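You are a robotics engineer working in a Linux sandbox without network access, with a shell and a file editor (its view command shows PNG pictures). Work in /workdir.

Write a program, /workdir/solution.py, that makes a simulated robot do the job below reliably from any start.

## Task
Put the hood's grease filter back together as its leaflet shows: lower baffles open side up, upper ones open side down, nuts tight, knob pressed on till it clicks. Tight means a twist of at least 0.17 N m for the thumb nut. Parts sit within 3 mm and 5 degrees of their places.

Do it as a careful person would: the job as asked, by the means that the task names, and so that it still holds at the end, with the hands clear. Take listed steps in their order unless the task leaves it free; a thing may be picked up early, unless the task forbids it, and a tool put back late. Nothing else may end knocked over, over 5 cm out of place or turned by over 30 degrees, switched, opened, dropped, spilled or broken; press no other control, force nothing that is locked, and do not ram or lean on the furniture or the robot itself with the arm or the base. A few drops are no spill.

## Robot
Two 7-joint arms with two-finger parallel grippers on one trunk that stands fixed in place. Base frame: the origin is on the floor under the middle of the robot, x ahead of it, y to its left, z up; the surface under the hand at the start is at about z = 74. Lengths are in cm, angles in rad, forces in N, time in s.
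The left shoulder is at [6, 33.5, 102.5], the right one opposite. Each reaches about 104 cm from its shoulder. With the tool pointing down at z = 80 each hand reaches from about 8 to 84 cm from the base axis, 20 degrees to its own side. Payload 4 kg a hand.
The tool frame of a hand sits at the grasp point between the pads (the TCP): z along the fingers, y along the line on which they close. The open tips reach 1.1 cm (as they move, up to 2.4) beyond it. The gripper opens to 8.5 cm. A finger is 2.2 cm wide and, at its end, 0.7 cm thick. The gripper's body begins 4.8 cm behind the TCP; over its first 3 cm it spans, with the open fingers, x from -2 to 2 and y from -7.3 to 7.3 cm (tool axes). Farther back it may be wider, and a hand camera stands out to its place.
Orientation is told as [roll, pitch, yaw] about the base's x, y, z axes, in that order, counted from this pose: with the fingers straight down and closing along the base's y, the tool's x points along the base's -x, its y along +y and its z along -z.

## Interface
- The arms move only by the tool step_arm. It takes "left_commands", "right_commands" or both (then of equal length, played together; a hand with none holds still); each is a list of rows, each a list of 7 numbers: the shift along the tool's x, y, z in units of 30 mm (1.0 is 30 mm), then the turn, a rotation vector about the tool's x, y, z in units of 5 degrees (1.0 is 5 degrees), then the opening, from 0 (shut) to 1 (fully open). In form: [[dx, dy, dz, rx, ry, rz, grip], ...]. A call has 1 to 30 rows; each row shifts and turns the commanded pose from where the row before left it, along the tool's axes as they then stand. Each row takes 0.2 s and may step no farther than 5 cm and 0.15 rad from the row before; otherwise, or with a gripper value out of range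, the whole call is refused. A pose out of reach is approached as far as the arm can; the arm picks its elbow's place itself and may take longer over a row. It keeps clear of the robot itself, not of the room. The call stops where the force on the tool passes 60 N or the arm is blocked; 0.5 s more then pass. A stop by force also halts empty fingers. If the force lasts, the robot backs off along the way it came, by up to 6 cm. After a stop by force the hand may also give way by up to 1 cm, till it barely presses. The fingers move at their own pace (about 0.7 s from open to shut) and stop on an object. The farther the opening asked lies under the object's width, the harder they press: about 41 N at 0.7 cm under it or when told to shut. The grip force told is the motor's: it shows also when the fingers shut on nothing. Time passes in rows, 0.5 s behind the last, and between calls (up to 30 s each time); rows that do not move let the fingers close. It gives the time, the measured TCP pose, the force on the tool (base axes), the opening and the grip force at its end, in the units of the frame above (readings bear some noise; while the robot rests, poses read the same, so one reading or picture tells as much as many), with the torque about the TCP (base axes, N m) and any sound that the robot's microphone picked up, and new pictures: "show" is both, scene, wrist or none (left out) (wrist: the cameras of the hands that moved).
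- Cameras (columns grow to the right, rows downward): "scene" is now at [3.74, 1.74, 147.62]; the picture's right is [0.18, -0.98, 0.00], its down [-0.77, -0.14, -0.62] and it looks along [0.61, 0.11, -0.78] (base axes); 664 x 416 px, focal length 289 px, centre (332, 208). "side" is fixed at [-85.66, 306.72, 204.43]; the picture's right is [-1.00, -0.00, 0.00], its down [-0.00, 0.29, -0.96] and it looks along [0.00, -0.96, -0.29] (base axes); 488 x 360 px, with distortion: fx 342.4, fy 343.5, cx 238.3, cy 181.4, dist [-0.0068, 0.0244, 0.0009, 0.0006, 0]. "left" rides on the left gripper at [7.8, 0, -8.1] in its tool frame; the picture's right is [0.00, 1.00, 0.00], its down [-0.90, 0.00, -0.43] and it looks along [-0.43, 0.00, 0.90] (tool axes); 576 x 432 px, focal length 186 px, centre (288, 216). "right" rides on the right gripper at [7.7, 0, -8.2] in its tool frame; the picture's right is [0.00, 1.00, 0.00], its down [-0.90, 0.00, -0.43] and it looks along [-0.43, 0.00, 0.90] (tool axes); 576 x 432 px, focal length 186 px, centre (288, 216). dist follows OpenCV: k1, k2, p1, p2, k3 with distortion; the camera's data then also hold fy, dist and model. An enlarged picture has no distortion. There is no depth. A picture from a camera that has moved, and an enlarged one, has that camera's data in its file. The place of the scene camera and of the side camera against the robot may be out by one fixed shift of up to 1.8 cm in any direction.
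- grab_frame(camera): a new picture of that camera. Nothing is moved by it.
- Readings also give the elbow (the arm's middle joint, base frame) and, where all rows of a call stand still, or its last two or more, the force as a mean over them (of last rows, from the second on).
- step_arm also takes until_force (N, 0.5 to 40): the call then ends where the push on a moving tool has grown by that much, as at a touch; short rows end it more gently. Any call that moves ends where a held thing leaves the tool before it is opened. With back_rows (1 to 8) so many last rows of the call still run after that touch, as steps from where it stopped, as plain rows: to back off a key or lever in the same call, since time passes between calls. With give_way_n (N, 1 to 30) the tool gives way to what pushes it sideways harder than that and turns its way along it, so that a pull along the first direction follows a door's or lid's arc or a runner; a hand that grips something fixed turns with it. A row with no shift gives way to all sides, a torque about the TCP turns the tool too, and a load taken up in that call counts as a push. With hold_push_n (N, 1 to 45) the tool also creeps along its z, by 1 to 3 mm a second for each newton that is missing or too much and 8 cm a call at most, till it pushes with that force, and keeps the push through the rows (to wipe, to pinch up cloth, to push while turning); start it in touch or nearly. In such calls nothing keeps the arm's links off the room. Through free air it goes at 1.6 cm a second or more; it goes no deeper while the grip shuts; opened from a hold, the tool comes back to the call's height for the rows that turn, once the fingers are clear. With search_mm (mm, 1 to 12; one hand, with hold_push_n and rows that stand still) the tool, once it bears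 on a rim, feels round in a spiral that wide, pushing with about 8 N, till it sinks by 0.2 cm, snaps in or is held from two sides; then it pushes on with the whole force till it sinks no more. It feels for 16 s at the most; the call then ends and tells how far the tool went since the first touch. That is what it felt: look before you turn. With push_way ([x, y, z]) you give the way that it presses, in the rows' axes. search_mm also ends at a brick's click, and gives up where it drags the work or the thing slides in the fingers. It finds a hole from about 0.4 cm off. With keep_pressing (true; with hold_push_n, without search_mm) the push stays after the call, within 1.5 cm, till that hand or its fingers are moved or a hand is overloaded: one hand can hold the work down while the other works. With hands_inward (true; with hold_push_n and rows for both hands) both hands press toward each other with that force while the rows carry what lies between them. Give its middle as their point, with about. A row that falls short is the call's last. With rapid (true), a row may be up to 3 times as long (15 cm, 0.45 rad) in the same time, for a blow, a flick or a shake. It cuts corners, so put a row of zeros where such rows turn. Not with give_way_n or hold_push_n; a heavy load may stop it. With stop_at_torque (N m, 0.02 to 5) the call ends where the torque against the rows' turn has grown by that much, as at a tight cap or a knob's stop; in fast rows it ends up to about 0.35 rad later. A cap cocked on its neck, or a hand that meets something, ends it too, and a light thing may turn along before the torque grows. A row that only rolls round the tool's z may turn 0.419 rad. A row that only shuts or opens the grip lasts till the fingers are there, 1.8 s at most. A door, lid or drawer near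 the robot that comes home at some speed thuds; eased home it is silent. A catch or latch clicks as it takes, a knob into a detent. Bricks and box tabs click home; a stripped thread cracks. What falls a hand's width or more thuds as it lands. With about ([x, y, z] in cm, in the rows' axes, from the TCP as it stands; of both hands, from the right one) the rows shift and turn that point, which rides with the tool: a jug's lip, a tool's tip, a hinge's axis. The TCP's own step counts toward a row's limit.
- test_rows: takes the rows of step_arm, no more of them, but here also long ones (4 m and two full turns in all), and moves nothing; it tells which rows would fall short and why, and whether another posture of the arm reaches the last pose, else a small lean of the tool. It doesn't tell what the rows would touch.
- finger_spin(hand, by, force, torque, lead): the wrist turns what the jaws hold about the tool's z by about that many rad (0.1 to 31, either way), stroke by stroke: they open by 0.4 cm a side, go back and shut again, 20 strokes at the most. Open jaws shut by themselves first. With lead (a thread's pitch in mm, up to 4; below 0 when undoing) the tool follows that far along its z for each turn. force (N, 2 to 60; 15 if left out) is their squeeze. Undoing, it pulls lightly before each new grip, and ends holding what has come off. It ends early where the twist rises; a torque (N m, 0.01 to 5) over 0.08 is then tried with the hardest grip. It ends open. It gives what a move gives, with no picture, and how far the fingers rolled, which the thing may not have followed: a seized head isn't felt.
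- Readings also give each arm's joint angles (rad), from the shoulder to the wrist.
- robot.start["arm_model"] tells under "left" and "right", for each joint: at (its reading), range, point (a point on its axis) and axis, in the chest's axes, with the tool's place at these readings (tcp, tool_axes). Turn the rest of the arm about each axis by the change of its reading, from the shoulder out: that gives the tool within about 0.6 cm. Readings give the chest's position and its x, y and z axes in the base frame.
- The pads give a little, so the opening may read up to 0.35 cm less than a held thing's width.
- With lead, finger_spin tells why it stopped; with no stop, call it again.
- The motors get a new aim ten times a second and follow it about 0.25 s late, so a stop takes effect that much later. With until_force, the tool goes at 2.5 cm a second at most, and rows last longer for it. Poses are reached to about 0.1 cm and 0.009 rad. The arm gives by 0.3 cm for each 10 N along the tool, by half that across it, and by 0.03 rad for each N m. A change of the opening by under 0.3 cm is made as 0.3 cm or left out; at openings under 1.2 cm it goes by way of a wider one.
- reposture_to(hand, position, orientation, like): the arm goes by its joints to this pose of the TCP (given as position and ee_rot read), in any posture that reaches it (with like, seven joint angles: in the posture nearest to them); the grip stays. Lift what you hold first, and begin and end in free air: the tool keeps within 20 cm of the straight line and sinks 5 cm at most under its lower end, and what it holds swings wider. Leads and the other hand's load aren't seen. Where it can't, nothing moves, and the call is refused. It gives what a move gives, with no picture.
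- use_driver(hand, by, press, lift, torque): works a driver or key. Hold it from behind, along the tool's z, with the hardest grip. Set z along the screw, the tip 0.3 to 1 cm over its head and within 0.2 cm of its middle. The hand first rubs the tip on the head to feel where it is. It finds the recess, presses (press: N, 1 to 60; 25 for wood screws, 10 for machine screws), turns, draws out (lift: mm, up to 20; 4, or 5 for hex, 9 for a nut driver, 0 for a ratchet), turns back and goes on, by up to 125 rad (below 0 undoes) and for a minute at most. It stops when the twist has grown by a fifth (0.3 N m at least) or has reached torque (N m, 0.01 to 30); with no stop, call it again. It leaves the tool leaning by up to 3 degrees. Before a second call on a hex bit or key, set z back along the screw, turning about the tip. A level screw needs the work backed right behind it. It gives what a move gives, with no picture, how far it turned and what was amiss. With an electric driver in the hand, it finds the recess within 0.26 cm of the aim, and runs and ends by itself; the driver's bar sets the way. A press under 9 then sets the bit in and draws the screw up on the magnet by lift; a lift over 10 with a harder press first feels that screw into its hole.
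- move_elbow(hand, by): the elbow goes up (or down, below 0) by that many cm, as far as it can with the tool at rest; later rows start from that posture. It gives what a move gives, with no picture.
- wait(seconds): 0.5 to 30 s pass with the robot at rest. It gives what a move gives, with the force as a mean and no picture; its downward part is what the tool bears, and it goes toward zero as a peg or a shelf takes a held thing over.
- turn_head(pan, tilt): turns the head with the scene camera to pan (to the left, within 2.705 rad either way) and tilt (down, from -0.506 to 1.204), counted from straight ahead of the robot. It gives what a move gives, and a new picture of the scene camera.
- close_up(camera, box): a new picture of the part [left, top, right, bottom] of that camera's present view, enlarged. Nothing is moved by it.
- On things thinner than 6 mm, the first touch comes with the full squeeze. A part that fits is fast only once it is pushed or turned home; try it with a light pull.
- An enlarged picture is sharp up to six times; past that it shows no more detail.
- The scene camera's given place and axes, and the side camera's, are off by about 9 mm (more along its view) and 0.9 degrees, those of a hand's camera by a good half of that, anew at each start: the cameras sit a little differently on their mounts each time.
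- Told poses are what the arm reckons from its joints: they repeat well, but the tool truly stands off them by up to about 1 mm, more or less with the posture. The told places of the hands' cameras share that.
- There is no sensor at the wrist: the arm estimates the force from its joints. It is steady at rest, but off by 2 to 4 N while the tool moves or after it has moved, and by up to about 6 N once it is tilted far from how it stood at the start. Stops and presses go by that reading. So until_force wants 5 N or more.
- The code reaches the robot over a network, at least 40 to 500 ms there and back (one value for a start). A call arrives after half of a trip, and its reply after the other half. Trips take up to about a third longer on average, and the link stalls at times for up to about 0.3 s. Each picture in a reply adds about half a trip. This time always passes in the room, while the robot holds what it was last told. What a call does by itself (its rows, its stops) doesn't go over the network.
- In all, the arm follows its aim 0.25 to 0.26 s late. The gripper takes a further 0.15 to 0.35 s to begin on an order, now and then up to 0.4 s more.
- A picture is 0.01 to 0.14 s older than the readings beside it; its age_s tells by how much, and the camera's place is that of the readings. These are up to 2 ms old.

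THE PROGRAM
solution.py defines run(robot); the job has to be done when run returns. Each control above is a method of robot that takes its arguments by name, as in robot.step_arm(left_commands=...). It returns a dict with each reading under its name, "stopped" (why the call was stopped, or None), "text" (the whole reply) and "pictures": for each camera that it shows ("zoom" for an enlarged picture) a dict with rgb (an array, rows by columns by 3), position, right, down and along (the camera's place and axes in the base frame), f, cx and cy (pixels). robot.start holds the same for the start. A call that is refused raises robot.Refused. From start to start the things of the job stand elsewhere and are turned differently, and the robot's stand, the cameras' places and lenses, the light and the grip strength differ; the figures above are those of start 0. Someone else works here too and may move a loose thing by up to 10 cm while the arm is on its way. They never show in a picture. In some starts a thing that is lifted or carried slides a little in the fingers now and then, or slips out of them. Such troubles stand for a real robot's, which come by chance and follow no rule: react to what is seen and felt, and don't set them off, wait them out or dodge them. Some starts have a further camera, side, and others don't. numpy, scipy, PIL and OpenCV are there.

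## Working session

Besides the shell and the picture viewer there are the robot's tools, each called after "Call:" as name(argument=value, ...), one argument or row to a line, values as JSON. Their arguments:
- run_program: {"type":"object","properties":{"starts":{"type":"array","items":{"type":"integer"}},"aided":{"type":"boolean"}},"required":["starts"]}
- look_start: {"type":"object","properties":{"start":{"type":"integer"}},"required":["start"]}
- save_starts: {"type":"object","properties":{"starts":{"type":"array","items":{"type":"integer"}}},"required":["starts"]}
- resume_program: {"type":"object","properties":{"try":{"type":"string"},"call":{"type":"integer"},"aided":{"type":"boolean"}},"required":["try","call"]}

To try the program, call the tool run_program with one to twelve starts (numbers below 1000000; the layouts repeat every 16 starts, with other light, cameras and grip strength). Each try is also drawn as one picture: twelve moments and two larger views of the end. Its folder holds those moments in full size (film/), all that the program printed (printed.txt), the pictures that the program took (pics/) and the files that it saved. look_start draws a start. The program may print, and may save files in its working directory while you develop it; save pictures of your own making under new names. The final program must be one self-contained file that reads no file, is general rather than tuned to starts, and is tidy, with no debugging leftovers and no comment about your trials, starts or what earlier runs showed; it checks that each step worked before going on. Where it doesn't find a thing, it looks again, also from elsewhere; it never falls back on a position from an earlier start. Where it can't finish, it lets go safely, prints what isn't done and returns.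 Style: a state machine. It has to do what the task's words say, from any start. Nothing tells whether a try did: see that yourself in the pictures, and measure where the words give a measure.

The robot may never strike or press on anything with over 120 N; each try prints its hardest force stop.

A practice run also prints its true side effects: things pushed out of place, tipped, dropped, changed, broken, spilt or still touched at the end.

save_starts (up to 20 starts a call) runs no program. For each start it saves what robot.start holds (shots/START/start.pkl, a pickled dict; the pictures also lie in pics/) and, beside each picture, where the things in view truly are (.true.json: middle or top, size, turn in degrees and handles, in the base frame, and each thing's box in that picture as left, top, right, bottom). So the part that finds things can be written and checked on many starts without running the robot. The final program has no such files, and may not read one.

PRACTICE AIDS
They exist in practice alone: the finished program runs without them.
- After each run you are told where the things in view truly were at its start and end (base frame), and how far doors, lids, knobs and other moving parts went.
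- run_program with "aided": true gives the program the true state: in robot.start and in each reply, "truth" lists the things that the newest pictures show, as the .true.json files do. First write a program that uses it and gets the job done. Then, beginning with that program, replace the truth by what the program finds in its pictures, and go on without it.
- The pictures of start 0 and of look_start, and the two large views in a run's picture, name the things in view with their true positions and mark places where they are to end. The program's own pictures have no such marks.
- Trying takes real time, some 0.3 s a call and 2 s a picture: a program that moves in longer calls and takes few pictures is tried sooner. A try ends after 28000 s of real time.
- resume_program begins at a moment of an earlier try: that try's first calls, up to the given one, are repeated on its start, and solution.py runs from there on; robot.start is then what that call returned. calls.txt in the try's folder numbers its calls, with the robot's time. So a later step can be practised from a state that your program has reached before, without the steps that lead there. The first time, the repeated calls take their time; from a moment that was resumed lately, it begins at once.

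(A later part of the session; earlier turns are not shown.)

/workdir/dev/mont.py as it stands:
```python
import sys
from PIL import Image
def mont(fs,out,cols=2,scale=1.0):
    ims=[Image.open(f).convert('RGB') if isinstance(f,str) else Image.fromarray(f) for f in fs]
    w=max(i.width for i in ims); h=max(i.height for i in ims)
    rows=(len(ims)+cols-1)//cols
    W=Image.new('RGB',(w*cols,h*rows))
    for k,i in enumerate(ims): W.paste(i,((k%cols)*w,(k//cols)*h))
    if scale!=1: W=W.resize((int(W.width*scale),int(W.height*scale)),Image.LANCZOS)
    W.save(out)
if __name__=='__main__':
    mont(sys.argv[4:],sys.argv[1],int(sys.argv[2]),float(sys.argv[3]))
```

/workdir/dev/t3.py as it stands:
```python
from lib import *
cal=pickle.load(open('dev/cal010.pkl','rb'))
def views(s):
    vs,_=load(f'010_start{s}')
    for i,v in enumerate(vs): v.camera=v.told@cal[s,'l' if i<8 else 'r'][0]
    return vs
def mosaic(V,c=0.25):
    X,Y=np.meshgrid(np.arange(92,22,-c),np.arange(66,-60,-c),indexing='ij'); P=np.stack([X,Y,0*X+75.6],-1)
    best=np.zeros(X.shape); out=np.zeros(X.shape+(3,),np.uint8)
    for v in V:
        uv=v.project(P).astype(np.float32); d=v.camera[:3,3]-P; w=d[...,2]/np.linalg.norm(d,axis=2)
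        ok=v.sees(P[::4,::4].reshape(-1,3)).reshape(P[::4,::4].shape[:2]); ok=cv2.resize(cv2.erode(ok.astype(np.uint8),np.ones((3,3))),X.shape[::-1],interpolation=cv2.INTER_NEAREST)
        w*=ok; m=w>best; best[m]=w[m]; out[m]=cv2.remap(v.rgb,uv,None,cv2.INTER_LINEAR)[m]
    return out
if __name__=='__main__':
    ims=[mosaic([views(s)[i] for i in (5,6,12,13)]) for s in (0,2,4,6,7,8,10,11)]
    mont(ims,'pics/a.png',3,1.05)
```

```bash
cd /workdir && cat src/c_vision.py src/d_survey.py
```

```text
# ------------------------------------------------------------------ fitting shapes to pictures

DIRECTIONS = 8
EDGE_CONTRAST = 4.0


class View:
    """A hand camera's picture, with the camera's pose and the gripper that stands in front of it."""

    def __init__(self, picture, mount_error, gripper):
        axes = np.stack([picture[name] for name in ("right", "down", "along")], axis=1)
        self.told = pose(picture["position"], Rotation.from_matrix(axes).as_matrix())
        self.camera = self.told @ mount_error
        self.gripper = gripper
        self.focal = picture["f"]
        self.centre = np.array([picture["cx"], picture["cy"]]) - 0.5
        self.rgb = np.asarray(picture["rgb"])
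        self.size = np.array(self.rgb.shape[1::-1])
        self.image = cv2.GaussianBlur(16 * np.sqrt(self.rgb.astype(np.float32) + 4), (0, 0), 0.7)

    def pixels(self, points):
        """Pixels of points that are given in the camera's axes."""
        return self.centre + self.focal * points[..., :2] / np.maximum(points[..., 2:], 0.1)

    def project(self, points):
        return self.pixels(placed(inv(self.camera), points))

    def sees(self, points, things=()):
        pixels = self.project(points)
        seen = ((pixels > 3) & (pixels < self.size - 4)).all(axis=1)
        for thing in (self.gripper, *things):
            inward = inv(thing.pose)
            seen[seen] = ~thing.shape.hides(placed(inward, points[seen]), placed(inward, self.camera[:3, 3]))
        return seen

    def visible_edges(self, thing, others):
        points, tangents = thing.shape.edges(placed(inv(thing.pose), self.camera[:3, 3]))
        seen = self.sees(placed(thing.pose, points), [thing, *others])
        return points[seen], tangents[seen]

    def trace(self, to_camera, points, tangents):
        """Pixels of edge points, and the edges' normals there."""
        pixels = self.pixels(placed(to_camera, points))
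        along = self.pixels(placed(to_camera, points + 0.01 * tangents)) - pixels
        return pixels, along[:, ::-1] * [1, -1] / (norm(along, axis=1, keepdims=True) + 1e-12)

    @cached_property
    def edge_distances(self):
        """For each direction, how far every pixel is from an edge that faces that way."""
        slopes = np.stack([cv2.Sobel(self.image, cv2.CV_32F, *order) for order in ((1, 0), (0, 1))])
        strongest = (slopes ** 2).sum(axis=0).argmax(axis=2)
        dx, dy = np.take_along_axis(slopes, strongest[None, ..., None], axis=3)[..., 0]
        edges = cv2.Canny(dx.astype(np.int16), dy.astype(np.int16), 5 * EDGE_CONTRAST, 10 * EDGE_CONTRAST,
                          L2gradient=True) > 0
        facing = np.arctan2(dy, dx) * DIRECTIONS / np.pi
        masks = (edges & (abs(wrapped(facing - k, DIRECTIONS)) < 1) for k in range(DIRECTIONS))
        return np.stack([cv2.distanceTransform(np.uint8(~mask), cv2.DIST_L2, 3) for mask in masks])

    def nearest_edges(self, pixels, normals, width):
        """Offset and contrast of the likeliest edge along each normal, within about this many pixels."""
        offsets = np.arange(-np.ceil(2.5 * width) - 1, np.ceil(2.5 * width) + 1.1, 0.5)
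        across = pixels[:, None] + normals[:, None] * offsets[:, None]
        along = normals[:, None, ::-1] * [1, -1]
        profile = np.mean([cv2.remap(self.image, np.float32(across + k * along), None, cv2.INTER_LINEAR,
                                     borderMode=cv2.BORDER_REPLICATE) for k in range(-2, 3)], axis=0)
        slope = norm(profile[:, 2:] - profile[:, :-2], axis=2)
        before, here, after = slope[:, :-2], slope[:, 1:-1], slope[:, 2:]
        contrast = np.where((here >= before) & (here > after), here, 0)
        peak = offsets[2:-2] + 0.25 * (before - after) / np.minimum(before - 2 * here + after, -1e-6)
        best = (np.sqrt(contrast) * np.exp(-0.5 * (offsets[2:-2] / width) ** 2)).argmax(axis=1)
        rows = np.arange(len(best))
        return np.clip(peak[rows, best], offsets[0], offsets[-1]), contrast[rows, best]

    def scale(self, thing):
        """Pixels for a cm at the thing."""
        return self.focal / max(placed(inv(self.camera), thing.position)[2], 5.0)


def search(thing, view, spread, others):
    """The pose within about twice the spread (shift and turn in its own axes) that suits the edges best."""
    random = np.random.default_rng(0)
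    points, tangents = view.visible_edges(thing, others)
    if len(points) < 10:
        return thing.pose
    chosen = random.permutation(len(points))[:250]
    points, tangents = points[chosen], tangents[chosen]
    to_camera = inv(view.camera) @ thing.pose
    distances = view.edge_distances
    reach = view.scale(thing) * max(spread[:3].max(), spread[3:].max() * thing.shape.radius)
    steps = random.uniform(-2, 2, (4000, 6)) * np.where(np.arange(4000) % 4, 1, 0.3)[:, None]
    for fineness in (0.2, 0.1, 0.05, 0.025, 0.012):
        turns = (to_camera[:3, :3] @ turn(steps[:, 3:] * spread[3:])).transpose(0, 2, 1).astype(np.float32)
        shifts = placed(to_camera, steps[:, :3] * spread[:3]).astype(np.float32)
        spots, ways = np.float32(points) @ turns + shifts[:, None], np.float32(tangents) @ turns
        ways = ways[..., :2] * spots[..., 2:] - spots[..., :2] * ways[..., 2:]
        facing = np.rint(np.arctan2(-ways[..., 0], ways[..., 1]) * (DIRECTIONS / np.pi)).astype(int) % DIRECTIONS
        pixels = np.clip(np.rint(view.pixels(spots)), 0, view.size - 1).astype(int)
        misses = distances[facing, pixels[..., 1], pixels[..., 0]] / max(fineness * reach, 1.2)
        scores = (1 / (1 + misses ** 2)).mean(axis=1) - 0.003 * (steps ** 2)[:, spread > 0].sum(axis=1)
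        best = steps[np.argsort(-scores)[:40]]
        steps = np.concatenate([best, np.repeat(best, 25, axis=0) + random.normal(0, fineness, (1000, 6))])
    return thing.pose @ nudge(best[0] * spread)


def refine(thing, views, others, to_camera, start, spread, widths):
    """Robust least squares: the numbers for which the edges, put by to_camera(numbers, view), lie on the
    pictures' edges. The numbers are expected within the spread of zero. Also gives the share of edges found."""
    edges = [(view, *view.visible_edges(thing, others)) for view in views]
    edges = [entry for entry in edges if len(entry[1]) >= 10]
    numbers, found = np.array(start, float), 0.0
    for width in widths if edges else ():
        slopes, misses, weights, hits = [], [], [], []
        for view, points, tangents in edges:
            unit = max(1.0, 0.04 * view.scale(thing))
            pixels, normals = view.trace(to_camera(numbers, view), points, tangents)
            offsets, contrast = view.nearest_edges(pixels, normals, width * unit)
            moved = [view.pixels(placed(to_camera(numbers + 1e-3 * step, view), points))
                     for step in np.diag(spread)]
            slopes.append(1e3 * ((moved - pixels) * normals).sum(axis=2).T / unit)
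            misses.append(offsets / unit)
            weights.append(np.clip(contrast / (2 * EDGE_CONTRAST), 0, 1) ** 2)
            hits.append((abs(offsets) < 1.2 * unit) & (contrast > EDGE_CONTRAST))
        slopes, misses, weights = map(np.concatenate, (slopes, misses, weights))
        step, astray = np.zeros(len(spread)), numbers / np.maximum(spread, 1e-9)
        for _ in range(4):
            weighted = slopes.T * weights / (1 + ((misses - slopes @ step) / (0.4 * width)) ** 2)
            step = np.linalg.solve(weighted @ slopes + np.eye(len(step)), weighted @ misses - astray)
        numbers, found = numbers + step * spread, np.concatenate(hits).mean()
    return numbers, found


def fit(thing, view, spread, others):
    """The thing as the picture shows it, near where it is expected, and the share of its edges found."""
    spread = np.array(spread, float)
    others = [other for other in others if other is not thing]
    rough = Thing(thing.shape, search(thing, view, spread, others))
    offset = inv(thing.pose) @ rough.pose
    expected = inv(view.camera) @ thing.pose
    step, found = refine(rough, [view], others, lambda numbers, _: expected @ nudge(numbers),
                         np.r_[offset[:3, 3], turn_vector(offset)], spread, (2, 1.5, 1.2, 1, 1))
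    return Thing(thing.shape, thing.pose @ nudge(step)), found


def calibrate(frame, views, others):
    """The error of the camera's mount and the frame's pose, from views of the frame at several headings."""
    spread = np.r_[[0.5] * 3, [0.01] * 3, 1, 1, 0.05, 0.002, 0.002, 0.03, ([0.03] * 3 + [0.001] * 3) * len(views)]
    start = np.zeros(len(spread))
    for k, view in enumerate(views):
        seen, _ = fit(frame, view, (0.6, 0.6, 0.4, 0.01, 0.01, 0.015), others)
        view.camera = frame.pose @ inv(seen.pose) @ view.camera
        offset = inv(view.told) @ view.camera
        start[12 + 6 * k:18 + 6 * k] = np.r_[offset[:3, 3], turn_vector(offset)]

    def to_camera(numbers, view):
        posture = numbers[12 + 6 * views.index(view):][:6]
        return inv(view.told @ nudge(numbers[:6] + posture)) @ frame.pose @ nudge(numbers[6:12])

    numbers, found = refine(frame, views, others, to_camera, start, spread, (2, 2, 1.5, 1, 1))
    worst_posture = abs(numbers[12:].reshape(-1, 6)[:, :3]).max()
    return nudge(numbers[:6]), frame.pose @ nudge(numbers[6:12]), found > 0.5 and worst_posture < 0.2


# ------------------------------------------------------------------ finding the loose parts

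def log_colour(rgb):
    """Red and blue against green, and brightness, as logarithms: a colour cast only shifts them."""
    logs = np.log(np.asarray(rgb, np.float32) + 4)
    return np.stack([logs[..., 0] - logs[..., 1], logs[..., 2] - logs[..., 1], logs.mean(axis=-1)], axis=-1)


def wood_tint(frame, view):
    """The board's colour in this camera, as it shows through the empty frame."""
    points = placed(frame.pose, [(x, y, 0) for x in np.arange(-4, 4, 0.4) for y in np.arange(-8, 8, 0.4)])
    columns, rows = np.rint(view.project(points[view.sees(points, [frame])])).astype(int).T
    return np.median(log_colour(view.rgb[rows, columns]), axis=0)[:2]


class Plan:
    """The table from above, put together from several views and sorted by material."""

    CELL, CORNER, CELLS = 0.25, np.array([20.0, -64.0]), (520, 288)
    TINTS = {"wood": (0, 0), "table": (-0.24, 0.06), "steel": (-0.11, 0.19), "brass": (0.1, -0.6)}

    def __init__(self, tinted_views):
        rows, columns = np.indices(self.CELLS)
        self.ground = self.place(np.stack([columns, rows], axis=-1))
        colour, steepest = np.zeros((*self.CELLS, 3), np.float32), np.zeros(self.CELLS)
        for view, tint in tinted_views:
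            coarse = self.ground[::4, ::4]
            seen = cv2.erode(np.uint8(view.sees(coarse.reshape(-1, 3))).reshape(coarse.shape[:2]), None)
            sight = view.camera[:3, 3] - self.ground
            steep = sight[..., 2] / norm(sight, axis=2) * np.kron(seen, np.ones((4, 4)))
            flat = cv2.remap(view.rgb, np.float32(view.project(self.ground)), None, cv2.INTER_LINEAR)
            here = log_colour(cv2.GaussianBlur(flat, (0, 0), 0.7)) - [*tint, 0]
            here[..., 2] -= np.median(here[steep > 0.7][:, 2])
            colour[steep > steepest] = here[steep > steepest]
            steepest = np.maximum(steep, steepest)
        nearest = norm(colour[..., None, :2] - np.array(list(self.TINTS.values())), axis=3).argmin(axis=2)
        self.masks = {name: (nearest == k) & (steepest > 0) for k, name in enumerate(self.TINTS)}
        self.masks["black"] = (colour[..., 2] < -0.7) & (colour[..., 1] > 0.05)
        self.masks["steel"] &= ~self.masks["black"]

    def place(self, cells):
        flat = self.CORNER + self.CELL * np.asarray(cells)
        return np.concatenate([flat, np.full_like(flat[..., :1], BOARD_Z + 0.5)], axis=-1)

    def largest_patch(self, name):
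        mask = cv2.morphologyEx(np.uint8(self.masks[name]), cv2.MORPH_OPEN, np.ones((5, 5)))
        _, labels, stats, _ = cv2.connectedComponentsWithStats(cv2.dilate(mask, np.ones((17, 17))))
        return cv2.findNonZero(np.uint8((labels == 1 + stats[1:, cv2.CC_STAT_AREA].argmax()) & (mask > 0)))

    def board(self):
        """The board that the frame lies on."""
        centre, size, degrees = cv2.minAreaRect(self.largest_patch("wood"))
        quarters = int(round(degrees / 90))
        x, y = np.roll(size, quarters) * self.CELL / 2
        shape = Shape(boxes=[(-x, x, -y, y, TABLE_Z - BOARD_Z, 0)])
        return Thing(shape, level((*self.place(centre)[:2], BOARD_Z), np.radians(degrees - 90 * quarters)))

    def table(self, board):
        """Outline of the free top, up to the leaflets that stand behind the board."""
        corners = self.place(self.largest_patch("table")[:, 0])
        corners = np.concatenate([corners, board.points()])
        behind = placed(inv(board.pose), corners)[:, 0] > board.shape.boxes[0, 0, 1] + 2.5
        return cv2.convexHull(np.float32(corners[~behind, :2]))

    def keep_within(self, outline):
        inside = np.zeros(self.CELLS, np.uint8)
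        cv2.fillConvexPoly(inside, np.int32((outline - self.CORNER) / self.CELL), 1)
        inside = cv2.erode(inside, np.ones((7, 7))) > 0
        self.masks = {name: mask & inside for name, mask in self.masks.items()}

    def erase(self, material, where, length, width):
        local = abs(placed(inv(where), self.ground))
        self.masks[material] &= (local[..., 0] > length / 2) | (local[..., 1] > width / 2)

    def find(self, material, length, width, least):
        """Poses of the patches of this material and size, best first. Each is erased once it is found."""
        reach = np.arange(-length / 2 - 1.5, length / 2 + 1.6, self.CELL)
        x, y = np.meshgrid(reach - reach.mean(), reach - reach.mean())
        yaws = np.radians(np.arange(0, 180, 4)) if length > width else [0.0]
        kernels = []
        for yaw in yaws:
            beyond = np.maximum(abs(x * np.cos(yaw) + y * np.sin(yaw)) - length / 2,
                                abs(y * np.cos(yaw) - x * np.sin(yaw)) - width / 2)
            inside, border = beyond <= 0, (beyond > 0.3) & (beyond < 1.0)
            kernels.append(inside / inside.sum() - 0.6 * border / border.sum())
        found = []
        while True:
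            mask = np.float32(self.masks[material])
            scores = np.stack([cv2.filter2D(mask, -1, k, borderType=cv2.BORDER_CONSTANT) for k in kernels])
            k, row, column = np.unravel_index(scores.argmax(), scores.shape)
            if scores[k, row, column] < least:
                return found
            found.append(level(self.place((column, row)), yaws[k]))
            self.erase(material, found[-1], length + 1.5, width + 1.2)
```

```bash
cd /workdir && cat src/e_arm.py dev/hooks.py dev/lib.py dev/x1.py dev/build.py
```

```text
# ------------------------------------------------------------------ the arms

FULL_OPENING = 8.53
TIP = 2.4
DOWNWARD = np.diag([1.0, -1.0, -1.0])


class Trouble(Exception):
    """A step did not go as expected; the state machine looks again and goes on from there."""


def hand_pose(tips, heading, lean=0.0):
    """The TCP's pose with the fingertips here, the camera toward the heading and the fingers leaning that way."""
    return pose(tips, turn(heading * UP) @ turn([0, -lean, 0]) @ DOWNWARD) @ pose([0, 0, -TIP])


def tips_of(tool):
    return placed(tool, [0, 0, TIP])


def swing_and_heading(tool):
    """The tool's lean from straight down as a rotation vector, and its heading once that lean is undone."""
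    axis = np.cross(-UP, tool[:3, 2])
    swing = axis / max(norm(axis), 1e-9) * np.arccos(np.clip(-tool[2, 2], -1, 1))
    return swing, yaw_of(turn(-swing) @ tool[:3, :3])


class Arm:
    """One arm: it keeps track of the commanded pose and turns target poses into rows."""

    REACH, WRIST_LENGTH, ROLL_RANGE, ELBOW_ROOM = 72.5, 31.0, 2.5, 42.0

    def __init__(self, robot, name):
        self.robot, self.name = robot, name
        self.side = 1 if name == "left" else -1
        self.shoulder = np.array([6, 33.5 * self.side, 102.5])
        self.reply = robot.start
        self.aim, self.opening = self.tool, min(self.width, FULL_OPENING)
        self.mount_error = np.eye(4)
        self.camera_mount = inv(self.tool) @ View(robot.start["pictures"][name], np.eye(4), None).told

    def reading(self, name):
        return self.reply[f"{self.name}_{name}"]

    @property
    def tool(self):
        axes = Rotation.from_euler("xyz", self.reading("ee_rot")).as_matrix() @ np.diag([-1, 1, -1])
        return pose(self.reading("position"), axes)

    @property
    def width(self):
        return self.reading("gripper_width")

    def bearing(self, tool):
        return np.arctan2(tool[1, 3] - self.shoulder[1], tool[0, 3] - self.shoulder[0])

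    def roll(self, tool):
        """The heading against the arm's own direction, which is about what the last joint takes."""
        return wrapped(swing_and_heading(tool)[1] - self.bearing(tool))

    def reaches(self, tool):
        wrist = placed(tool, [0, 0, -self.WRIST_LENGTH])
        return 32 < norm(wrist - self.shoulder) < self.REACH and abs(self.roll(tool)) < self.ROLL_RANGE

    def path(self, start, end, stride):
        """Poses from start to end, with the tips on a straight line and the roll kept off its limit."""
        swings = [swing_and_heading(tool)[0] for tool in (start, end)]
        headings = [self.bearing(tool) + self.roll(tool) for tool in (start, end)]
        angle = abs(headings[1] - headings[0]) + norm(swings[1] - swings[0])
        count = int(max(norm(tips_of(end) - tips_of(start)) / stride, angle / 0.12)) + 1
        ends = [np.r_[tips_of(tool), swing, heading] for tool, swing, heading in zip((start, end), swings, headings)]
        return [pose(at[:3], turn(at[3:6])) @ hand_pose((0, 0, 0), at[6])
                for at in np.linspace(*ends, count + 1)[1:]]

    def rows(self, poses):
        steps = [inv(a) @ b for a, b in zip([self.aim, *poses], poses)]
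        return [[*map(float, step[:3, 3] / 3), *map(float, np.degrees(turn_vector(step)) / 5),
                 float(self.opening / FULL_OPENING)] for step in steps]

    def play(self, poses, **options):
        """Runs the rows through these poses. Tells whether they ended at a touch that was asked for."""
        self.reply = self.robot.step_arm(**{f"{self.name}_commands": self.rows(poses)}, **options)
        stopped = self.reply["stopped"]
        self.aim = self.tool if stopped or "hold_push_n" in options else poses[-1]
        if stopped and "as much as was asked" not in stopped and "search_mm" not in options:
            raise Trouble(stopped)
        if norm(self.tool[:3, 3] - self.aim[:3, 3]) > 0.8:
            self.aim = self.tool
            raise Trouble(f"the {self.name} arm fell short of its aim")
        return bool(stopped)

    def move(self, *targets, stride=3.5, settle=False, **options):
        poses = [at for a, b in zip([self.aim, *targets], targets) for at in self.path(a, b, stride)]
        poses += poses[-1:] * (4 if settle else 0)
        for part in np.array_split(poses, -(-len(poses) // (30 if options else 16))):
            if self.play(list(part), **options):
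                return True
            if self.side * self.reading("elbow")[1] > self.ELBOW_ROOM and self.tool[2, 3] > BOARD_Z + 8:
                self.raise_elbow()
        return False

    def set_opening(self, opening):
        self.opening = opening
        self.play([self.aim])

    def raise_elbow(self):
        self.reply = self.robot.move_elbow(hand=self.name, by=15)

    def look(self, points=None):
        """A picture from the hand's camera, enlarged to these points if there are any."""
        if points is None:
            picture = self.robot.grab_frame(camera=self.name)["pictures"][self.name]
        else:
            picture = self.robot.close_up(camera=self.name, box=self.box_round(points))["pictures"]["zoom"]
        return View(picture, self.mount_error, Thing(gripper_shape(self.width), self.tool))

    def box_round(self, points):
        whole = View(self.robot.start["pictures"][self.name], np.eye(4), None)
        whole.camera = self.tool @ self.camera_mount @ self.mount_error
        pixels = np.clip(whole.project(points), 0, whole.size)
        low, high = pixels.min(axis=0), pixels.max(axis=0)
        size = whole.size * np.clip(1.1 * ((high - low) / whole.size).max(), 0.2, 1)
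        corner = np.clip((low + high - size) / 2, 0, whole.size - size)
        return [int(round(value)) for value in (*corner, *(corner + size))]




# ---- development hooks
import pickle as _pickle, time as _time, traceback as _tb
_OUT = open('trace.txt', 'w'); _print = print
def print(*a, **k):
    _print(*a, file=_OUT, flush=True)
    if a and str(a[0]).startswith(('CRASH', 'real', 'Done', 'Not done', 'Trouble')): _print(*[str(x)[:160] if not str(a[0]).startswith('CRASH') else x for x in a])
_LOG = dict(views=[], fits=[], notes=[])
def _name(shape):
    return next((k for k, v in globals().items() if v is shape), '?')
def _six(T): return np.round(np.r_[T[:3, 3], turn_vector(T)], 3).tolist()
_look = Arm.look
def _look2(self, *a, **k):
    v = _look(self, *a, **k); v.id = len(_LOG['views'])
    _LOG['views'].append(dict(png=cv2.imencode('.png', v.rgb)[1], told=v.told, fix=self.mount_error.copy(), f=v.focal, c=v.centre + .5, tool=self.tool,
        width=self.width, hand=self.name, clock=self.reply['clock'], call=_REC.n, truth=_REC.truth))
    return v
Arm.look = _look2
_fit = fit
def fit(thing, view, spread, others, *a, **k):
    others = [o for o in others if o is not thing]
    r, q = _fit(thing, view, spread, others, *a, **k)
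    _LOG['fits'].append(dict(view=getattr(view, 'id', None), camera=view.camera.copy(), shape=_name(thing.shape), prior=thing.pose.copy(), spread=list(spread), others=[(_name(o.shape), o.pose.copy()) for o in others], result=r.pose.copy(), q=q))
    print(f"    fit#{len(_LOG['fits'])-1} v{getattr(view,'id',None)} {_name(thing.shape)} q={q:.2f} at {_six(r.pose)} d={_six(inv(thing.pose) @ r.pose)}")
    return r, q
class _Rec:
    def __init__(s, r): s.r = r; s.start = r.start; s.Refused = r.Refused; s.n = 0; s.truth = None
    def __getattr__(s, name):
        def call(**k):
            rep = getattr(s.r, name)(**k); s.n += 1
            if 'truth' in rep: s.truth = rep['truth']
            if name in ('grab_frame', 'close_up'): return rep
            if name == 'test_rows': print(f'  [{s.n}] test', rep['text'][:300].replace('\n', ' | ')); return rep
            h = k.get('hand') or ('left' if 'left_commands' in k else 'right')
            opts = {a: b for a, b in k.items() if not a.endswith('commands') and a != 'hand'}
            extra = [l for l in rep['text'].split('\n') if not l.startswith(('left_', 'right_', 'chest', 'head', 'clock', 'left joints', 'right joints'))]
            print(f"  [{s.n}] t={rep['clock']} {h[0]} {name[:6]} n={len(k.get(h + '_commands', []))} {opts or ''} p={rep[h + '_position']} r={rep[h + '_ee_rot']} F={rep[h + '_contact_force']} w={rep[h + '_gripper_width']} g={rep[h + '_grip_force']} ey={rep[h + '_elbow'][1]} j7={rep[h + '_joint angles'][6]}", ' | '.join(extra))
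            return rep
        return call
_run = run
def run(robot):
    global _REC
    _REC = _Rec(robot); t = _time.time()
    try: _run(_REC)
    except Exception: print('CRASH', _tb.format_exc())
    finally:
        _pickle.dump(_LOG, open('log.pkl', 'wb')); print('real time', round(_time.time() - t), 'cpu', round(_time.process_time()))
import sys, glob, pickle, types, os
sys.path.insert(0,'/workdir/dev')
from mont import mont
import numpy as np, cv2
np.set_printoptions(precision=3,suppress=True,linewidth=170)
def source(): return ''.join(open(f).read() for f in sorted(glob.glob('/workdir/src/*.py')))
def module():
    m=types.ModuleType('sol'); sys.modules['sol']=m
    open('/tmp/sol_src.py','w').write(source())
    exec(compile(source(),'/tmp/sol_src.py','exec'),m.__dict__); return m
S=module()
from scipy.spatial.transform import Rotation as Rot
def tool(last,h): return S.pose(last[h+'_position'],Rot.from_euler('xyz',last[h+'_ee_rot']).as_matrix()@np.diag([-1.,1,-1]))
def old(run,fix=np.zeros(6)):
    out=[]
    for e in pickle.load(open(f'/workdir/runs/{run}_start3/log.pkl','rb')):
        h=e['hand']; v=S.View(e['pic'],S.nudge(np.array(fix)),S.Thing(S.gripper_shape(e['last'][h+'_gripper_width']),tool(e['last'],h))); v.e=e; out.append(v)
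    return out
def draw(v,things,others=(),k=1.5,cols=((255,0,0),(0,255,255),(255,255,0),(255,0,255))):
    im=cv2.resize(v.rgb,None,fx=k,fy=k,interpolation=cv2.INTER_CUBIC)
    for j,t in enumerate(things):
        oth=[o for o in list(others)+list(things) if o is not t]
        if t is v.gripper: P=t.points()
        else: P=S.placed(t.pose,v.visible_edges(t,oth)[0])
        for q in v.project(P):
            if abs(q).max()<5000: cv2.circle(im,tuple(np.round(((q+.5)*k-.5)*16).astype(int).tolist()),13,cols[j%len(cols)],-1,cv2.LINE_AA,4)
    return im
def six(T): return np.r_[T[:3,3],S.turn_vector(T)]
def load(run):
    d=glob.glob(f'/workdir/runs/{run}')[0]; L=pickle.load(open(d+'/log.pkl','rb')); vs=[]
    for i,e in enumerate(L['views']):
        T=e['told']; v=S.View(dict(rgb=cv2.imdecode(e['png'],1),position=T[:3,3],right=T[:3,0],down=T[:3,1],along=T[:3,2],f=e['f'],cx=e['c'][0],cy=e['c'][1]),e['fix'],S.Thing(S.gripper_shape(e['width']),e['tool'])); v.e=e; v.id=i; vs.append(v)
    return vs,L['fits']
def thing(name,T): return S.Thing(getattr(S,name),T) if hasattr(S,name) else None
def run(robot):
    arms = [Arm(robot, n) for n in ('left', 'right')]
    L, R = arms
    for a in arms: a.raise_elbow()
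    park = lambda a: a.move(hand_pose((35, 37 * a.side, 104), 0))
    park(R)
    L.move(hand_pose((64, 8, 101), 0, 0.25), settle=True)
    v = L.look()
    frame, q = fit(Thing(FRAME, level((72, 1, BOARD_Z))), v, (4, 4, 0, 0, 0, 0.06), [])
    for a in arms:
        views = []
        for heading, lean in ((0, 0.4), (1.3 * a.side, 0.1), (-1.3 * a.side, 0.3), (0, 0.0)):
            aim = frame.position + [0, 0, 0]
            T = hand_pose((0, 0, 0), heading, lean)
            cam = T @ a.camera_mount
            sight = cam[:3, :3] @ [0, -0.33, 1]; sight /= norm(sight)
            T = pose(aim - 25 * sight - cam[:3, 3]) @ T
            print('reach', a.reaches(T), norm(placed(T, [0, 0, -31]) - a.shoulder))
            while not a.reaches(T): T = pose((a.shoulder - T[:3, 3]) * [0.02, 0.02, 0]) @ T
            a.move(T, settle=True)
            views.append(a.look(frame.points()))
        a.mount_error, frame.pose, ok = calibrate(frame, views, [])
        print('CAL', a.name, _six(a.mount_error), _six(frame.pose), ok)
        F = frame.position
        for x, y, lean in ((-6, 28, 0.25), (-27, 22, 0.05), (-25, 0, 0.05)):
            a.move(hand_pose((F[0] + x, F[1] + y * a.side, 101), 0, lean), settle=True); a.look()
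        if a is R:
            for x, y, lean in ((46, -12, 1.0), (46, -12, 0.6), (40, -12, -0.45), (95, -12, 0)):
                robot.test_rows(right_commands=a.rows(a.path(a.aim, hand_pose((x, y, 76), 0, lean), 4.5)))
            for i in range(8):
                a.move(pose([0.025, 0.015, 0]) @ a.aim, settle=True); print(np.round(a.aim[:3, 3], 3))
        park(a)
import sys,glob
parts=sorted(glob.glob('/workdir/src/*.py'))
a=sys.argv[1:]
if a and a[0]=='clean': text=''.join(open(f).read() for f in parts)
else:
    text=''.join(open(f).read() for f in parts)+''.join('\n\n'+open(f).read() for f in a)+open('/workdir/dev/hooks.py').read()
compile(text,'solution.py','exec'); open('/workdir/solution.py','w').write(text); print(len(text.split('\n')),'lines')
```

```bash
cd /workdir && cat dev/t5.py dev/t6.py dev/t7.py; cat summ.py; python3 summ.py | head -80
```

```text
from t4 import *
import time
ims=[]
for s in (0,2,4,6,7,8,10,11):
    V=views(s); F=S.Thing(S.FRAME,cal[s,'l'][1]); t=time.time()
    tl,tr=S.wood_tint(F,V[1]),S.wood_tint(F,V[8])
    P=S.Plan([(V[5],tl),(V[6],tl),(V[12],tr),(V[13],tr)])
    B=P.board(); T=P.table(B); P.keep_within(T)
    im=np.zeros(P.CELLS+(3,),np.uint8)
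    for k,c in dict(wood=(150,110,60),table=(60,120,60),steel=(200,200,255),brass=(255,200,0),black=(255,0,0)).items(): im[P.masks[k]]=c
    ims.append(np.ascontiguousarray(im.transpose(1,0,2)[::-1,::-1]))
    P.erase('steel',F.pose,21.5,27.5);P.erase('black',F.pose,21.5,27.5)
    r=dict(baffle=P.find('steel',19,2.8,.4),bar=P.find('black',25.6,1.8,.5),nut=P.find('brass',2.2,2.2,.3),knob=P.find('black',2.1,2.1,.3))
    print(s,'board',six(B.pose)[[0,1,5]],B.shape.boxes[0,:2,1]*2,{k:len(v) for k,v in r.items()},round(time.time()-t,1),'knob',[k[:2,3] for k in r['knob']])
    tr_=truth(s); out=[]
    for p in r['baffle']:
        t=min((t for t in tr_ if t['name']=='baffle'),key=lambda t:np.linalg.norm(np.array(t['centre'])-p[:3,3]))
        v=min([V[i] for i in (5,6,12,13)],key=lambda v:np.linalg.norm(v.camera[:2,3]-p[:2,3]))
        z=75.2 if B.distance(p[None,:3,3])[0]<0.51 else 74
        q=[S.fit(S.Thing(sh,S.level((*p[:2,3],z),S.yaw_of(p))),v,(.5,.4,0,0,0,.03),[F])[1] for sh in (S.LOWER,S.UPPER)]
        out.append(f"{t['tilt']}:{np.linalg.norm(np.array(t['centre'][:2])-p[:2,3]):.1f}({q[0]:.2f},{q[1]:.2f})")
    print('    ',*out)
mont(ims,'pics/a.png',3,1)
# refine frame dimensions on the calibration views of 8 starts + close views
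from t3 import *
G=dict(A=10.1,B=12.8,H=2.25,Bi=10.5,Ai=9.8,L=6.2,zl=.45,zp=1.95,px=7.2,p=4.2,pw=.5,pl=.8,sx=8.85,sy=11.6,sr=.3,sz=3.9,kx=0,ky=11.6)
def shape(g):
    g=types.SimpleNamespace(**g); SI=(-1,1); U=g.p*np.array([1.5,.5,-.5,-1.5]); Lo=g.p*np.arange(-2,3)
    return S.Shape(boxes=[(-g.A,g.A,g.Bi*s,g.B*s,0,g.H) for s in SI]+[(g.Ai*s,g.A*s,-g.Bi,g.Bi,0,g.H) for s in SI]+[(g.L*s,g.Ai*s,-g.Bi,g.Bi,0,g.zl) for s in SI]
      +[((g.px-g.pl)*s,(g.px+g.pl)*s,y-g.pw,y+g.pw,g.zl,g.zp) for s in SI for y in U],
      rods=[(g.px*s,y,.25,g.zl,1.2) for s in SI for y in Lo]+[(g.px*s,y,.25,g.zp,2.65) for s in SI for y in U]+[(g.sx*s,g.sy*t,g.sr,g.H,g.sz) for s in SI for t in SI]+[(g.kx,-g.ky,.4,g.H,g.H+.8)])
def dims(shape,G,data,spread,its=4,prior=0.3):
    """data: list of (view,pose,others). Gauss-Newton on the dimensions with each view's pose free."""
    names=list(G); G=dict(G)
    from scipy.spatial import cKDTree
    for it in range(its):
        sh=shape(G); var=[shape({**G,n:G[n]+.004}) for n in names]; A=np.eye(len(names))/prior**2; b=np.zeros(len(names)); new=[]
        for v,T,oth in data:
            t,q=S.fit(S.Thing(sh,T),v,np.array(spread)*(1 if it==0 else .5),oth); new.append((v,t.pose,oth))
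            P,Tn=v.visible_edges(t,oth); C=S.inv(v.camera)@t.pose; unit=max(1,.04*v.scale(t)); eye=S.placed(S.inv(t.pose),v.camera[:3,3])
            if len(P)<10: continue
            px,n=v.trace(C,P,Tn); off,con=v.nearest_edges(px,n,1.3*unit); J=[]
            for s2 in var:
                Q,T2=s2.edges(eye); d,i=cKDTree(np.c_[Q,abs(T2)]).query(np.c_[P,abs(Tn)])
                J.append(np.where(d<.02,((v.pixels(S.placed(C,Q[i]))-px)*n).sum(1)/.004,0))
            J=np.array(J).T/unit; K=np.array([((v.pixels(S.placed(C@S.nudge(s*1e-3),P))-px)*n).sum(1)*1e3 for s in np.diag(spread)]).T/unit
            r=off/unit; w=np.clip(con/8,0,1)**2/(1+(r/.6)**2)
            KK=np.linalg.inv((K.T*w)@K+np.eye(6)); JK=(J.T*w)@K
            A+=(J.T*w)@J-JK@KK@JK.T; b+=(J.T*w)@r-JK@KK@((K.T*w)@r)
        data=new; d=np.linalg.solve(A,b); G={n:G[n]+x for n,x in zip(names,d)}
    print({n:round(float(x),3) for n,x in G.items()}); return G,data
if __name__=='__main__':
    for grp in ((0,2,4,6),(7,8,10,11)):
        data=[(views(s)[i],cal[s,'l' if i<8 else 'r'][1],[]) for s in grp for i in (1,2,3,9,10,11)]
        dims(shape,G,data,(.1,.1,.02,.002,.002,.004),its=3)
    fix=[0.11,-0.39,0.226,0.001,-0.0075,-0.0005]; F=S.level([70.5,1.5,75.2]); a,b=old('005',fix),old('006',fix)
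    data=[(v,F,[]) for v in a[1:16:2]+[a[i] for i in (16,17,19,20)]+[b[i] for i in (13,14,15,17,18,19,22)]]
    dims(shape,G,data,(.05,.05,.02,.002,.002,.002),its=4)
from t6 import *
a=old('005'); F=S.Thing(S.FRAME,S.level([70.5,1.5,75.2]))
m,P,ok=S.calibrate(F,[a[i] for i in (1,3,7,9,11,13,15)],[]); fix=six(m); print(fix,six(P),ok)
b,c,d,e=old('006',fix),old('007',fix),old('008',fix),old('009',fix)
def nut(g): return S.Shape(rods=[(0,0,g['rc'],0,g['z0']),(0,0,g['R'],g['z0'],g['z1'])],holes=[(0,0,g['rb'],g['z1'])])
data=[(b[1],S.level([42.8,-.1,74]),[]),(b[3],S.level([50.8,8.5,75.2]),[]),(b[8],S.level([50.8,8.5,75.2]),[]),(b[9],S.level([42.8,-.1,74]),[]),(b[6],S.level([50.8,8.5,75.2]),[]),(c[5],S.level([50.8,8.5,75.2]),[]),(d[4],S.level([50.8,8.5,75.2]),[]),(b[26],S.level([50.8,8.5,75.2]),[])]
g,data=dims(nut,dict(rc=.7,z0=.5,R=1.22,z1=1.4,rb=.325),data,(.15,.15,.01,0,0,0))
ims=[]
for v,T,_ in data:
    t,q=S.fit(S.Thing(nut(g),T),v,(.1,.1,.3,0,0,0),[]); print(round(v.focal),six(T)[:3],six(t.pose)[:3],round(q,2))
for i in (0,2,5): ims.append(draw(data[i][0],[S.Thing(nut(g),data[i][1])],k=1))
def knob(g): return S.Shape(rods=[(0,0,g['rs'],0,g['z0']),(0,0,g['R'],g['z0'],g['z1'])])
K=S.level([41.56,12.2,74]); data=[(b[i],K,[]) for i in (2,5,12,10)]
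g,data=dims(knob,dict(rs=.8,z0=1.6,R=1.15,z1=2.45),data,(.15,.15,.01,0,0,0))
for v,T,_ in data:
    t,q=S.fit(S.Thing(knob(g),T),v,(.1,.1,.3,0,0,0),[]); print(round(v.focal),six(T)[:3],six(t.pose)[:3],round(q,2))
for i in (0,1,2): ims.append(draw(data[i][0],[S.Thing(knob(g),data[i][1])],k=1))
def low(g): return S.Shape(boxes=[(-g['L'],g['L'],g['wi']*s,g['w']*s,0,g['h']) for s in(-1,1)]+[(-g['L'],g['L'],-g['wi'],g['wi'],0,g['t'])],holes=[(g['px']*s,0,g['r'],g['t']) for s in(-1,1)])
def up(g): return S.Shape(boxes=[(-g['L'],g['L'],1.35*s,g['w']*s,0,g['h']) for s in(-1,1)]+[(-g['L'],g['L'],-1.35,1.35,g['h']-.15,g['h'])],holes=[(g['px']*s,0,g['r'],g['h']) for s in(-1,1)])
a=old('005',fix)
data=[(v,S.level([70,y,75.2]),[F]) for v in (a[19],a[21],b[18],b[19],b[24],c[0]) for y in (19,24.6)]
g,data=dims(low,dict(L=9.5,wi=1.35,w=1.5,h=1.2,t=.15,px=7.2,r=.325),data,(.15,.15,.01,0,0,.01)); ims.append(draw(data[6][0],[S.Thing(low(g),data[6][1])],[F],k=1))
data=[(v,S.level([70,y,75.2]),[F]) for v in (b[13],b[17],a[8],c[4]) for y in (-16,-21.8)]
g,data=dims(up,dict(L=9.5,w=1.5,h=1.2,px=7.2,r=.325),data,(.15,.15,.01,0,0,.01)); ims.append(draw(data[2][0],[S.Thing(up(g),data[2][1])],[F],k=1))
def bar(g): return S.Shape(boxes=[(-g['L'],g['L'],-g['w'],g['w'],0,g['h'])],holes=[(g['px']*s,0,g['r'],g['h']) for s in(-1,1)])
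data=[(v,S.level([56.2,16.5,75.2],np.pi/2),[F]) for v in (c[0],c[1],b[24],b[18],b[7],d[0])]
g,data=dims(bar,dict(L=12.8,w=.9,h=.9,px=11.6,r=.4),data,(.15,.15,.01,0,0,.01)); ims.append(draw(data[0][0],[S.Thing(bar(g),data[0][1])],[F],k=1))
mont(ims,'pics/a.png',3,.9)
import json,glob,pickle
for s in range(16):
    seen=[]
    for f in sorted(glob.glob(f'shots/{s}/pics/*.true.json')):
        for t in json.load(open(f))['things']:
            k=(t['name'],tuple(t['centre']),t['yaw'],t['tilt'],tuple(t['size']))
            if k not in seen: seen.append(k)
    d=pickle.load(open(f'shots/{s}/start.pkl','rb'))
    print('---',s,d['left_position'],d['right_position'],d['head pan, tilt'],list(d['pictures']),d['chest position'],d['pictures']['left']['f'])
    for k in sorted(seen): print('  ',*k)
--- 0 [42.91, 16.49, 106.53] [42.68, -17.08, 107.12] [0.185, 0.895] ['scene', 'right', 'left', 'side'] [-0.01, -0.0, 102.48] 185.5
   baffle (60.8, 46.6, 75.5) 102.0 17 (3.0, 19.0, 1.2)
   baffle (70.0, -33.4, 75.8) 90.0 180 (3.0, 19.0, 1.2)
   baffle (70.0, -27.6, 75.8) 90.0 180 (3.0, 19.0, 1.2)
   baffle (70.0, -21.8, 75.8) 90.0 180 (3.0, 19.0, 1.2)
   baffle (70.0, -16.0, 75.8) 90.0 180 (3.0, 19.0, 1.2)
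   baffle (70.0, 19.0, 75.8) -90.0 0 (3.0, 19.0, 1.2)
   baffle (70.0, 24.6, 75.8) -90.0 0 (3.0, 19.0, 1.2)
   baffle (70.0, 30.2, 75.8) -90.0 0 (3.0, 19.0, 1.2)
   baffle (72.6, 35.8, 75.8) -94.0 0 (3.0, 19.0, 1.2)
   clamp bar (56.2, -13.5, 75.6) -90.0 0 (25.6, 1.8, 0.9)
   clamp bar (56.2, 16.5, 75.6) -90.0 0 (25.6, 1.8, 0.9)
   filter frame (70.5, 1.5, 77.2) -90.0 0 (25.6, 20.2, 4.0)
   thumb nut (44.2, 0.9, 74.7) 177.0 0 (2.5, 2.5, 1.4)
   thumb nut (44.9, -4.5, 74.7) 25.0 0 (2.5, 2.5, 1.4)
   thumb nut (46.6, -10.4, 75.1) 62.0 57 (2.5, 2.5, 1.4)
   thumb nut (50.8, 15.5, 75.9) -90.0 0 (2.5, 2.5, 1.4)
--- 1 [44.1, 12.96, 108.44] [50.81, -19.29, 105.13] [0.091, 0.92] ['scene', 'right', 'left', 'side'] [-0.0, -0.01, 102.48] 185.5
   baffle (68.6, 41.0, 75.8) -89.0 0 (3.0, 19.0, 1.2)
   baffle (68.7, 29.8, 75.8) -89.0 0 (3.0, 19.0, 1.2)
   baffle (68.7, 35.4, 75.8) -89.0 0 (3.0, 19.0, 1.2)
   baffle (68.8, 24.2, 75.8) -89.0 0 (3.0, 19.0, 1.2)
   baffle (68.9, 18.6, 75.8) -89.0 0 (3.0, 19.0, 1.2)
   baffle (69.2, -16.4, 75.8) 91.0 180 (3.0, 19.0, 1.2)
   baffle (69.3, -28.0, 75.8) 91.0 180 (3.0, 19.0, 1.2)
   baffle (69.3, -22.2, 75.8) 91.0 180 (3.0, 19.0, 1.2)
   baffle (69.4, -33.8, 75.8) 91.0 180 (3.0, 19.0, 1.2)
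   clamp bar (55.1, 15.9, 75.6) -89.0 0 (25.6, 1.8, 0.9)
   clamp bar (55.4, -14.1, 75.6) -89.0 0 (25.6, 1.8, 0.9)
   filter frame (69.5, 1.1, 77.2) -89.0 0 (25.6, 20.2, 4.0)
   thumb nut (41.0, 0.4, 74.7) -8.0 0 (2.5, 2.5, 1.4)
   thumb nut (42.8, 15.4, 74.7) -55.0 0 (2.5, 2.5, 1.4)
   thumb nut (48.8, -15.4, 75.9) 39.0 0 (2.5, 2.5, 1.4)
   thumb nut (49.9, -6.1, 75.9) -89.0 0 (2.5, 2.5, 1.4)
--- 2 [42.29, 18.09, 107.83] [50.49, -20.21, 102.82] [0.234, 0.922] ['scene', 'right', 'left', 'side'] [0.0, 0.01, 102.48] 185.5
   baffle (70.0, -28.4, 75.8) 90.0 180 (3.0, 19.0, 1.2)
   baffle (70.0, -22.6, 75.8) 90.0 180 (3.0, 19.0, 1.2)
   baffle (70.0, -16.8, 75.8) 90.0 180 (3.0, 19.0, 1.2)
   baffle (70.0, -11.0, 75.8) 90.0 180 (3.0, 19.0, 1.2)
   baffle (70.0, 24.0, 75.8) -90.0 0 (3.0, 19.0, 1.2)
   baffle (70.0, 29.6, 75.8) -90.0 0 (3.0, 19.0, 1.2)
   baffle (70.0, 35.2, 75.8) -90.0 0 (3.0, 19.0, 1.2)
   baffle (70.0, 40.8, 75.8) -90.0 0 (3.0, 19.0, 1.2)
   baffle (72.7, 53.1, 74.6) 86.0 0 (3.0, 19.0, 1.2)
   clamp bar (56.2, -8.5, 75.6) -90.0 0 (25.6, 1.8, 0.9)
   clamp bar (56.2, 21.5, 75.6) -90.0 0 (25.6, 1.8, 0.9)
   filter frame (70.5, 6.5, 77.2) -90.0 0 (25.6, 20.2, 4.0)
   thumb nut (41.0, 15.2, 74.7) -16.0 0 (2.5, 2.5, 1.4)
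   thumb nut (45.2, 1.2, 74.7) -13.0 0 (2.5, 2.5, 1.4)
   thumb nut (46.7, -12.4, 75.2) -95.0 65 (2.5, 2.5, 1.4)
   thumb nut (50.8, 13.5, 75.9) -90.0 0 (2.5, 2.5, 1.4)
--- 3 [51.28, 17.95, 102.86] [46.77, -27.7, 103.14] [0.216, 0.934] ['scene', 'right', 'left', 'side'] [-0.0, -0.01, 102.48] 185.5
   baffle (60.6, 44.7, 75.8) 114.0 0 (3.0, 19.0, 1.2)
   baffle (70.0, -33.4, 75.8) 90.0 180 (3.0, 19.0, 1.2)
   baffle (70.0, -27.6, 75.8) 90.0 180 (3.0, 19.0, 1.2)
   baffle (70.0, -21.8, 75.8) 90.0 180 (3.0, 19.0, 1.2)
   baffle (70.0, -16.0, 75.8) 90.0 180 (3.0, 19.0, 1.2)
   baffle (70.0, 19.0, 75.8) -90.0 0 (3.0, 19.0, 1.2)
   baffle (70.0, 24.6, 75.8) -90.0 0 (3.0, 19.0, 1.2)
   baffle (70.0, 30.2, 75.8) -90.0 0 (3.0, 19.0, 1.2)
   baffle (70.0, 35.8, 75.8) -90.0 0 (3.0, 19.0, 1.2)
   clamp bar (56.2, -13.5, 75.6) -90.0 0 (25.6, 1.8, 0.9)
   clamp bar (56.2, 16.5, 75.6) -90.0 0 (25.6, 1.8, 0.9)
   filter frame (70.5, 1.5, 77.2) -90.0 0 (25.6, 20.2, 4.0)
   thumb nut (42.8, -0.1, 74.7) 74.0 0 (2.5, 2.5, 1.4)
   thumb nut (43.6, -4.8, 74.7) -29.0 0 (2.5, 2.5, 1.4)
   thumb nut (50.8, 8.5, 75.9) -90.0 0 (2.5, 2.5, 1.4)
   thumb nut (52.4, -15.9, 75.9) 78.0 0 (2.5, 2.5, 1.4)
--- 4 [49.0, 23.44, 103.9] [42.76, -16.83, 109.64] [0.14, 0.906] ['scene', 'right', 'left', 'side'] [-0.01, 0.0, 102.48] 185.5
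   baffle (70.0, -28.4, 75.8) 90.0 180 (3.0, 19.0, 1.2)
   baffle (70.0, -22.6, 75.8) 90.0 180 (3.0, 19.0, 1.2)
   baffle (70.0, -16.8, 75.8) 90.0 180 (3.0, 19.0, 1.2)
   baffle (70.0, -11.0, 75.8) 90.0 180 (3.0, 19.0, 1.2)
   baffle (70.0, 24.0, 75.8) -90.0 0 (3.0, 19.0, 1.2)
   baffle (70.0, 29.6, 75.8) -90.0 0 (3.0, 19.0, 1.2)
   baffle (70.0, 40.8, 75.8) -90.0 0 (3.0, 19.0, 1.2)
   baffle (70.3, 49.3, 75.8) 71.0 0 (3.0, 19.0, 1.2)
   baffle (72.4, 36.3, 75.8) -89.0 0 (3.0, 19.0, 1.2)
   clamp bar (56.2, -8.5, 75.6) -90.0 0 (25.6, 1.8, 0.9)
   clamp bar (56.2, 21.5, 75.6) -90.0 0 (25.6, 1.8, 0.9)
```

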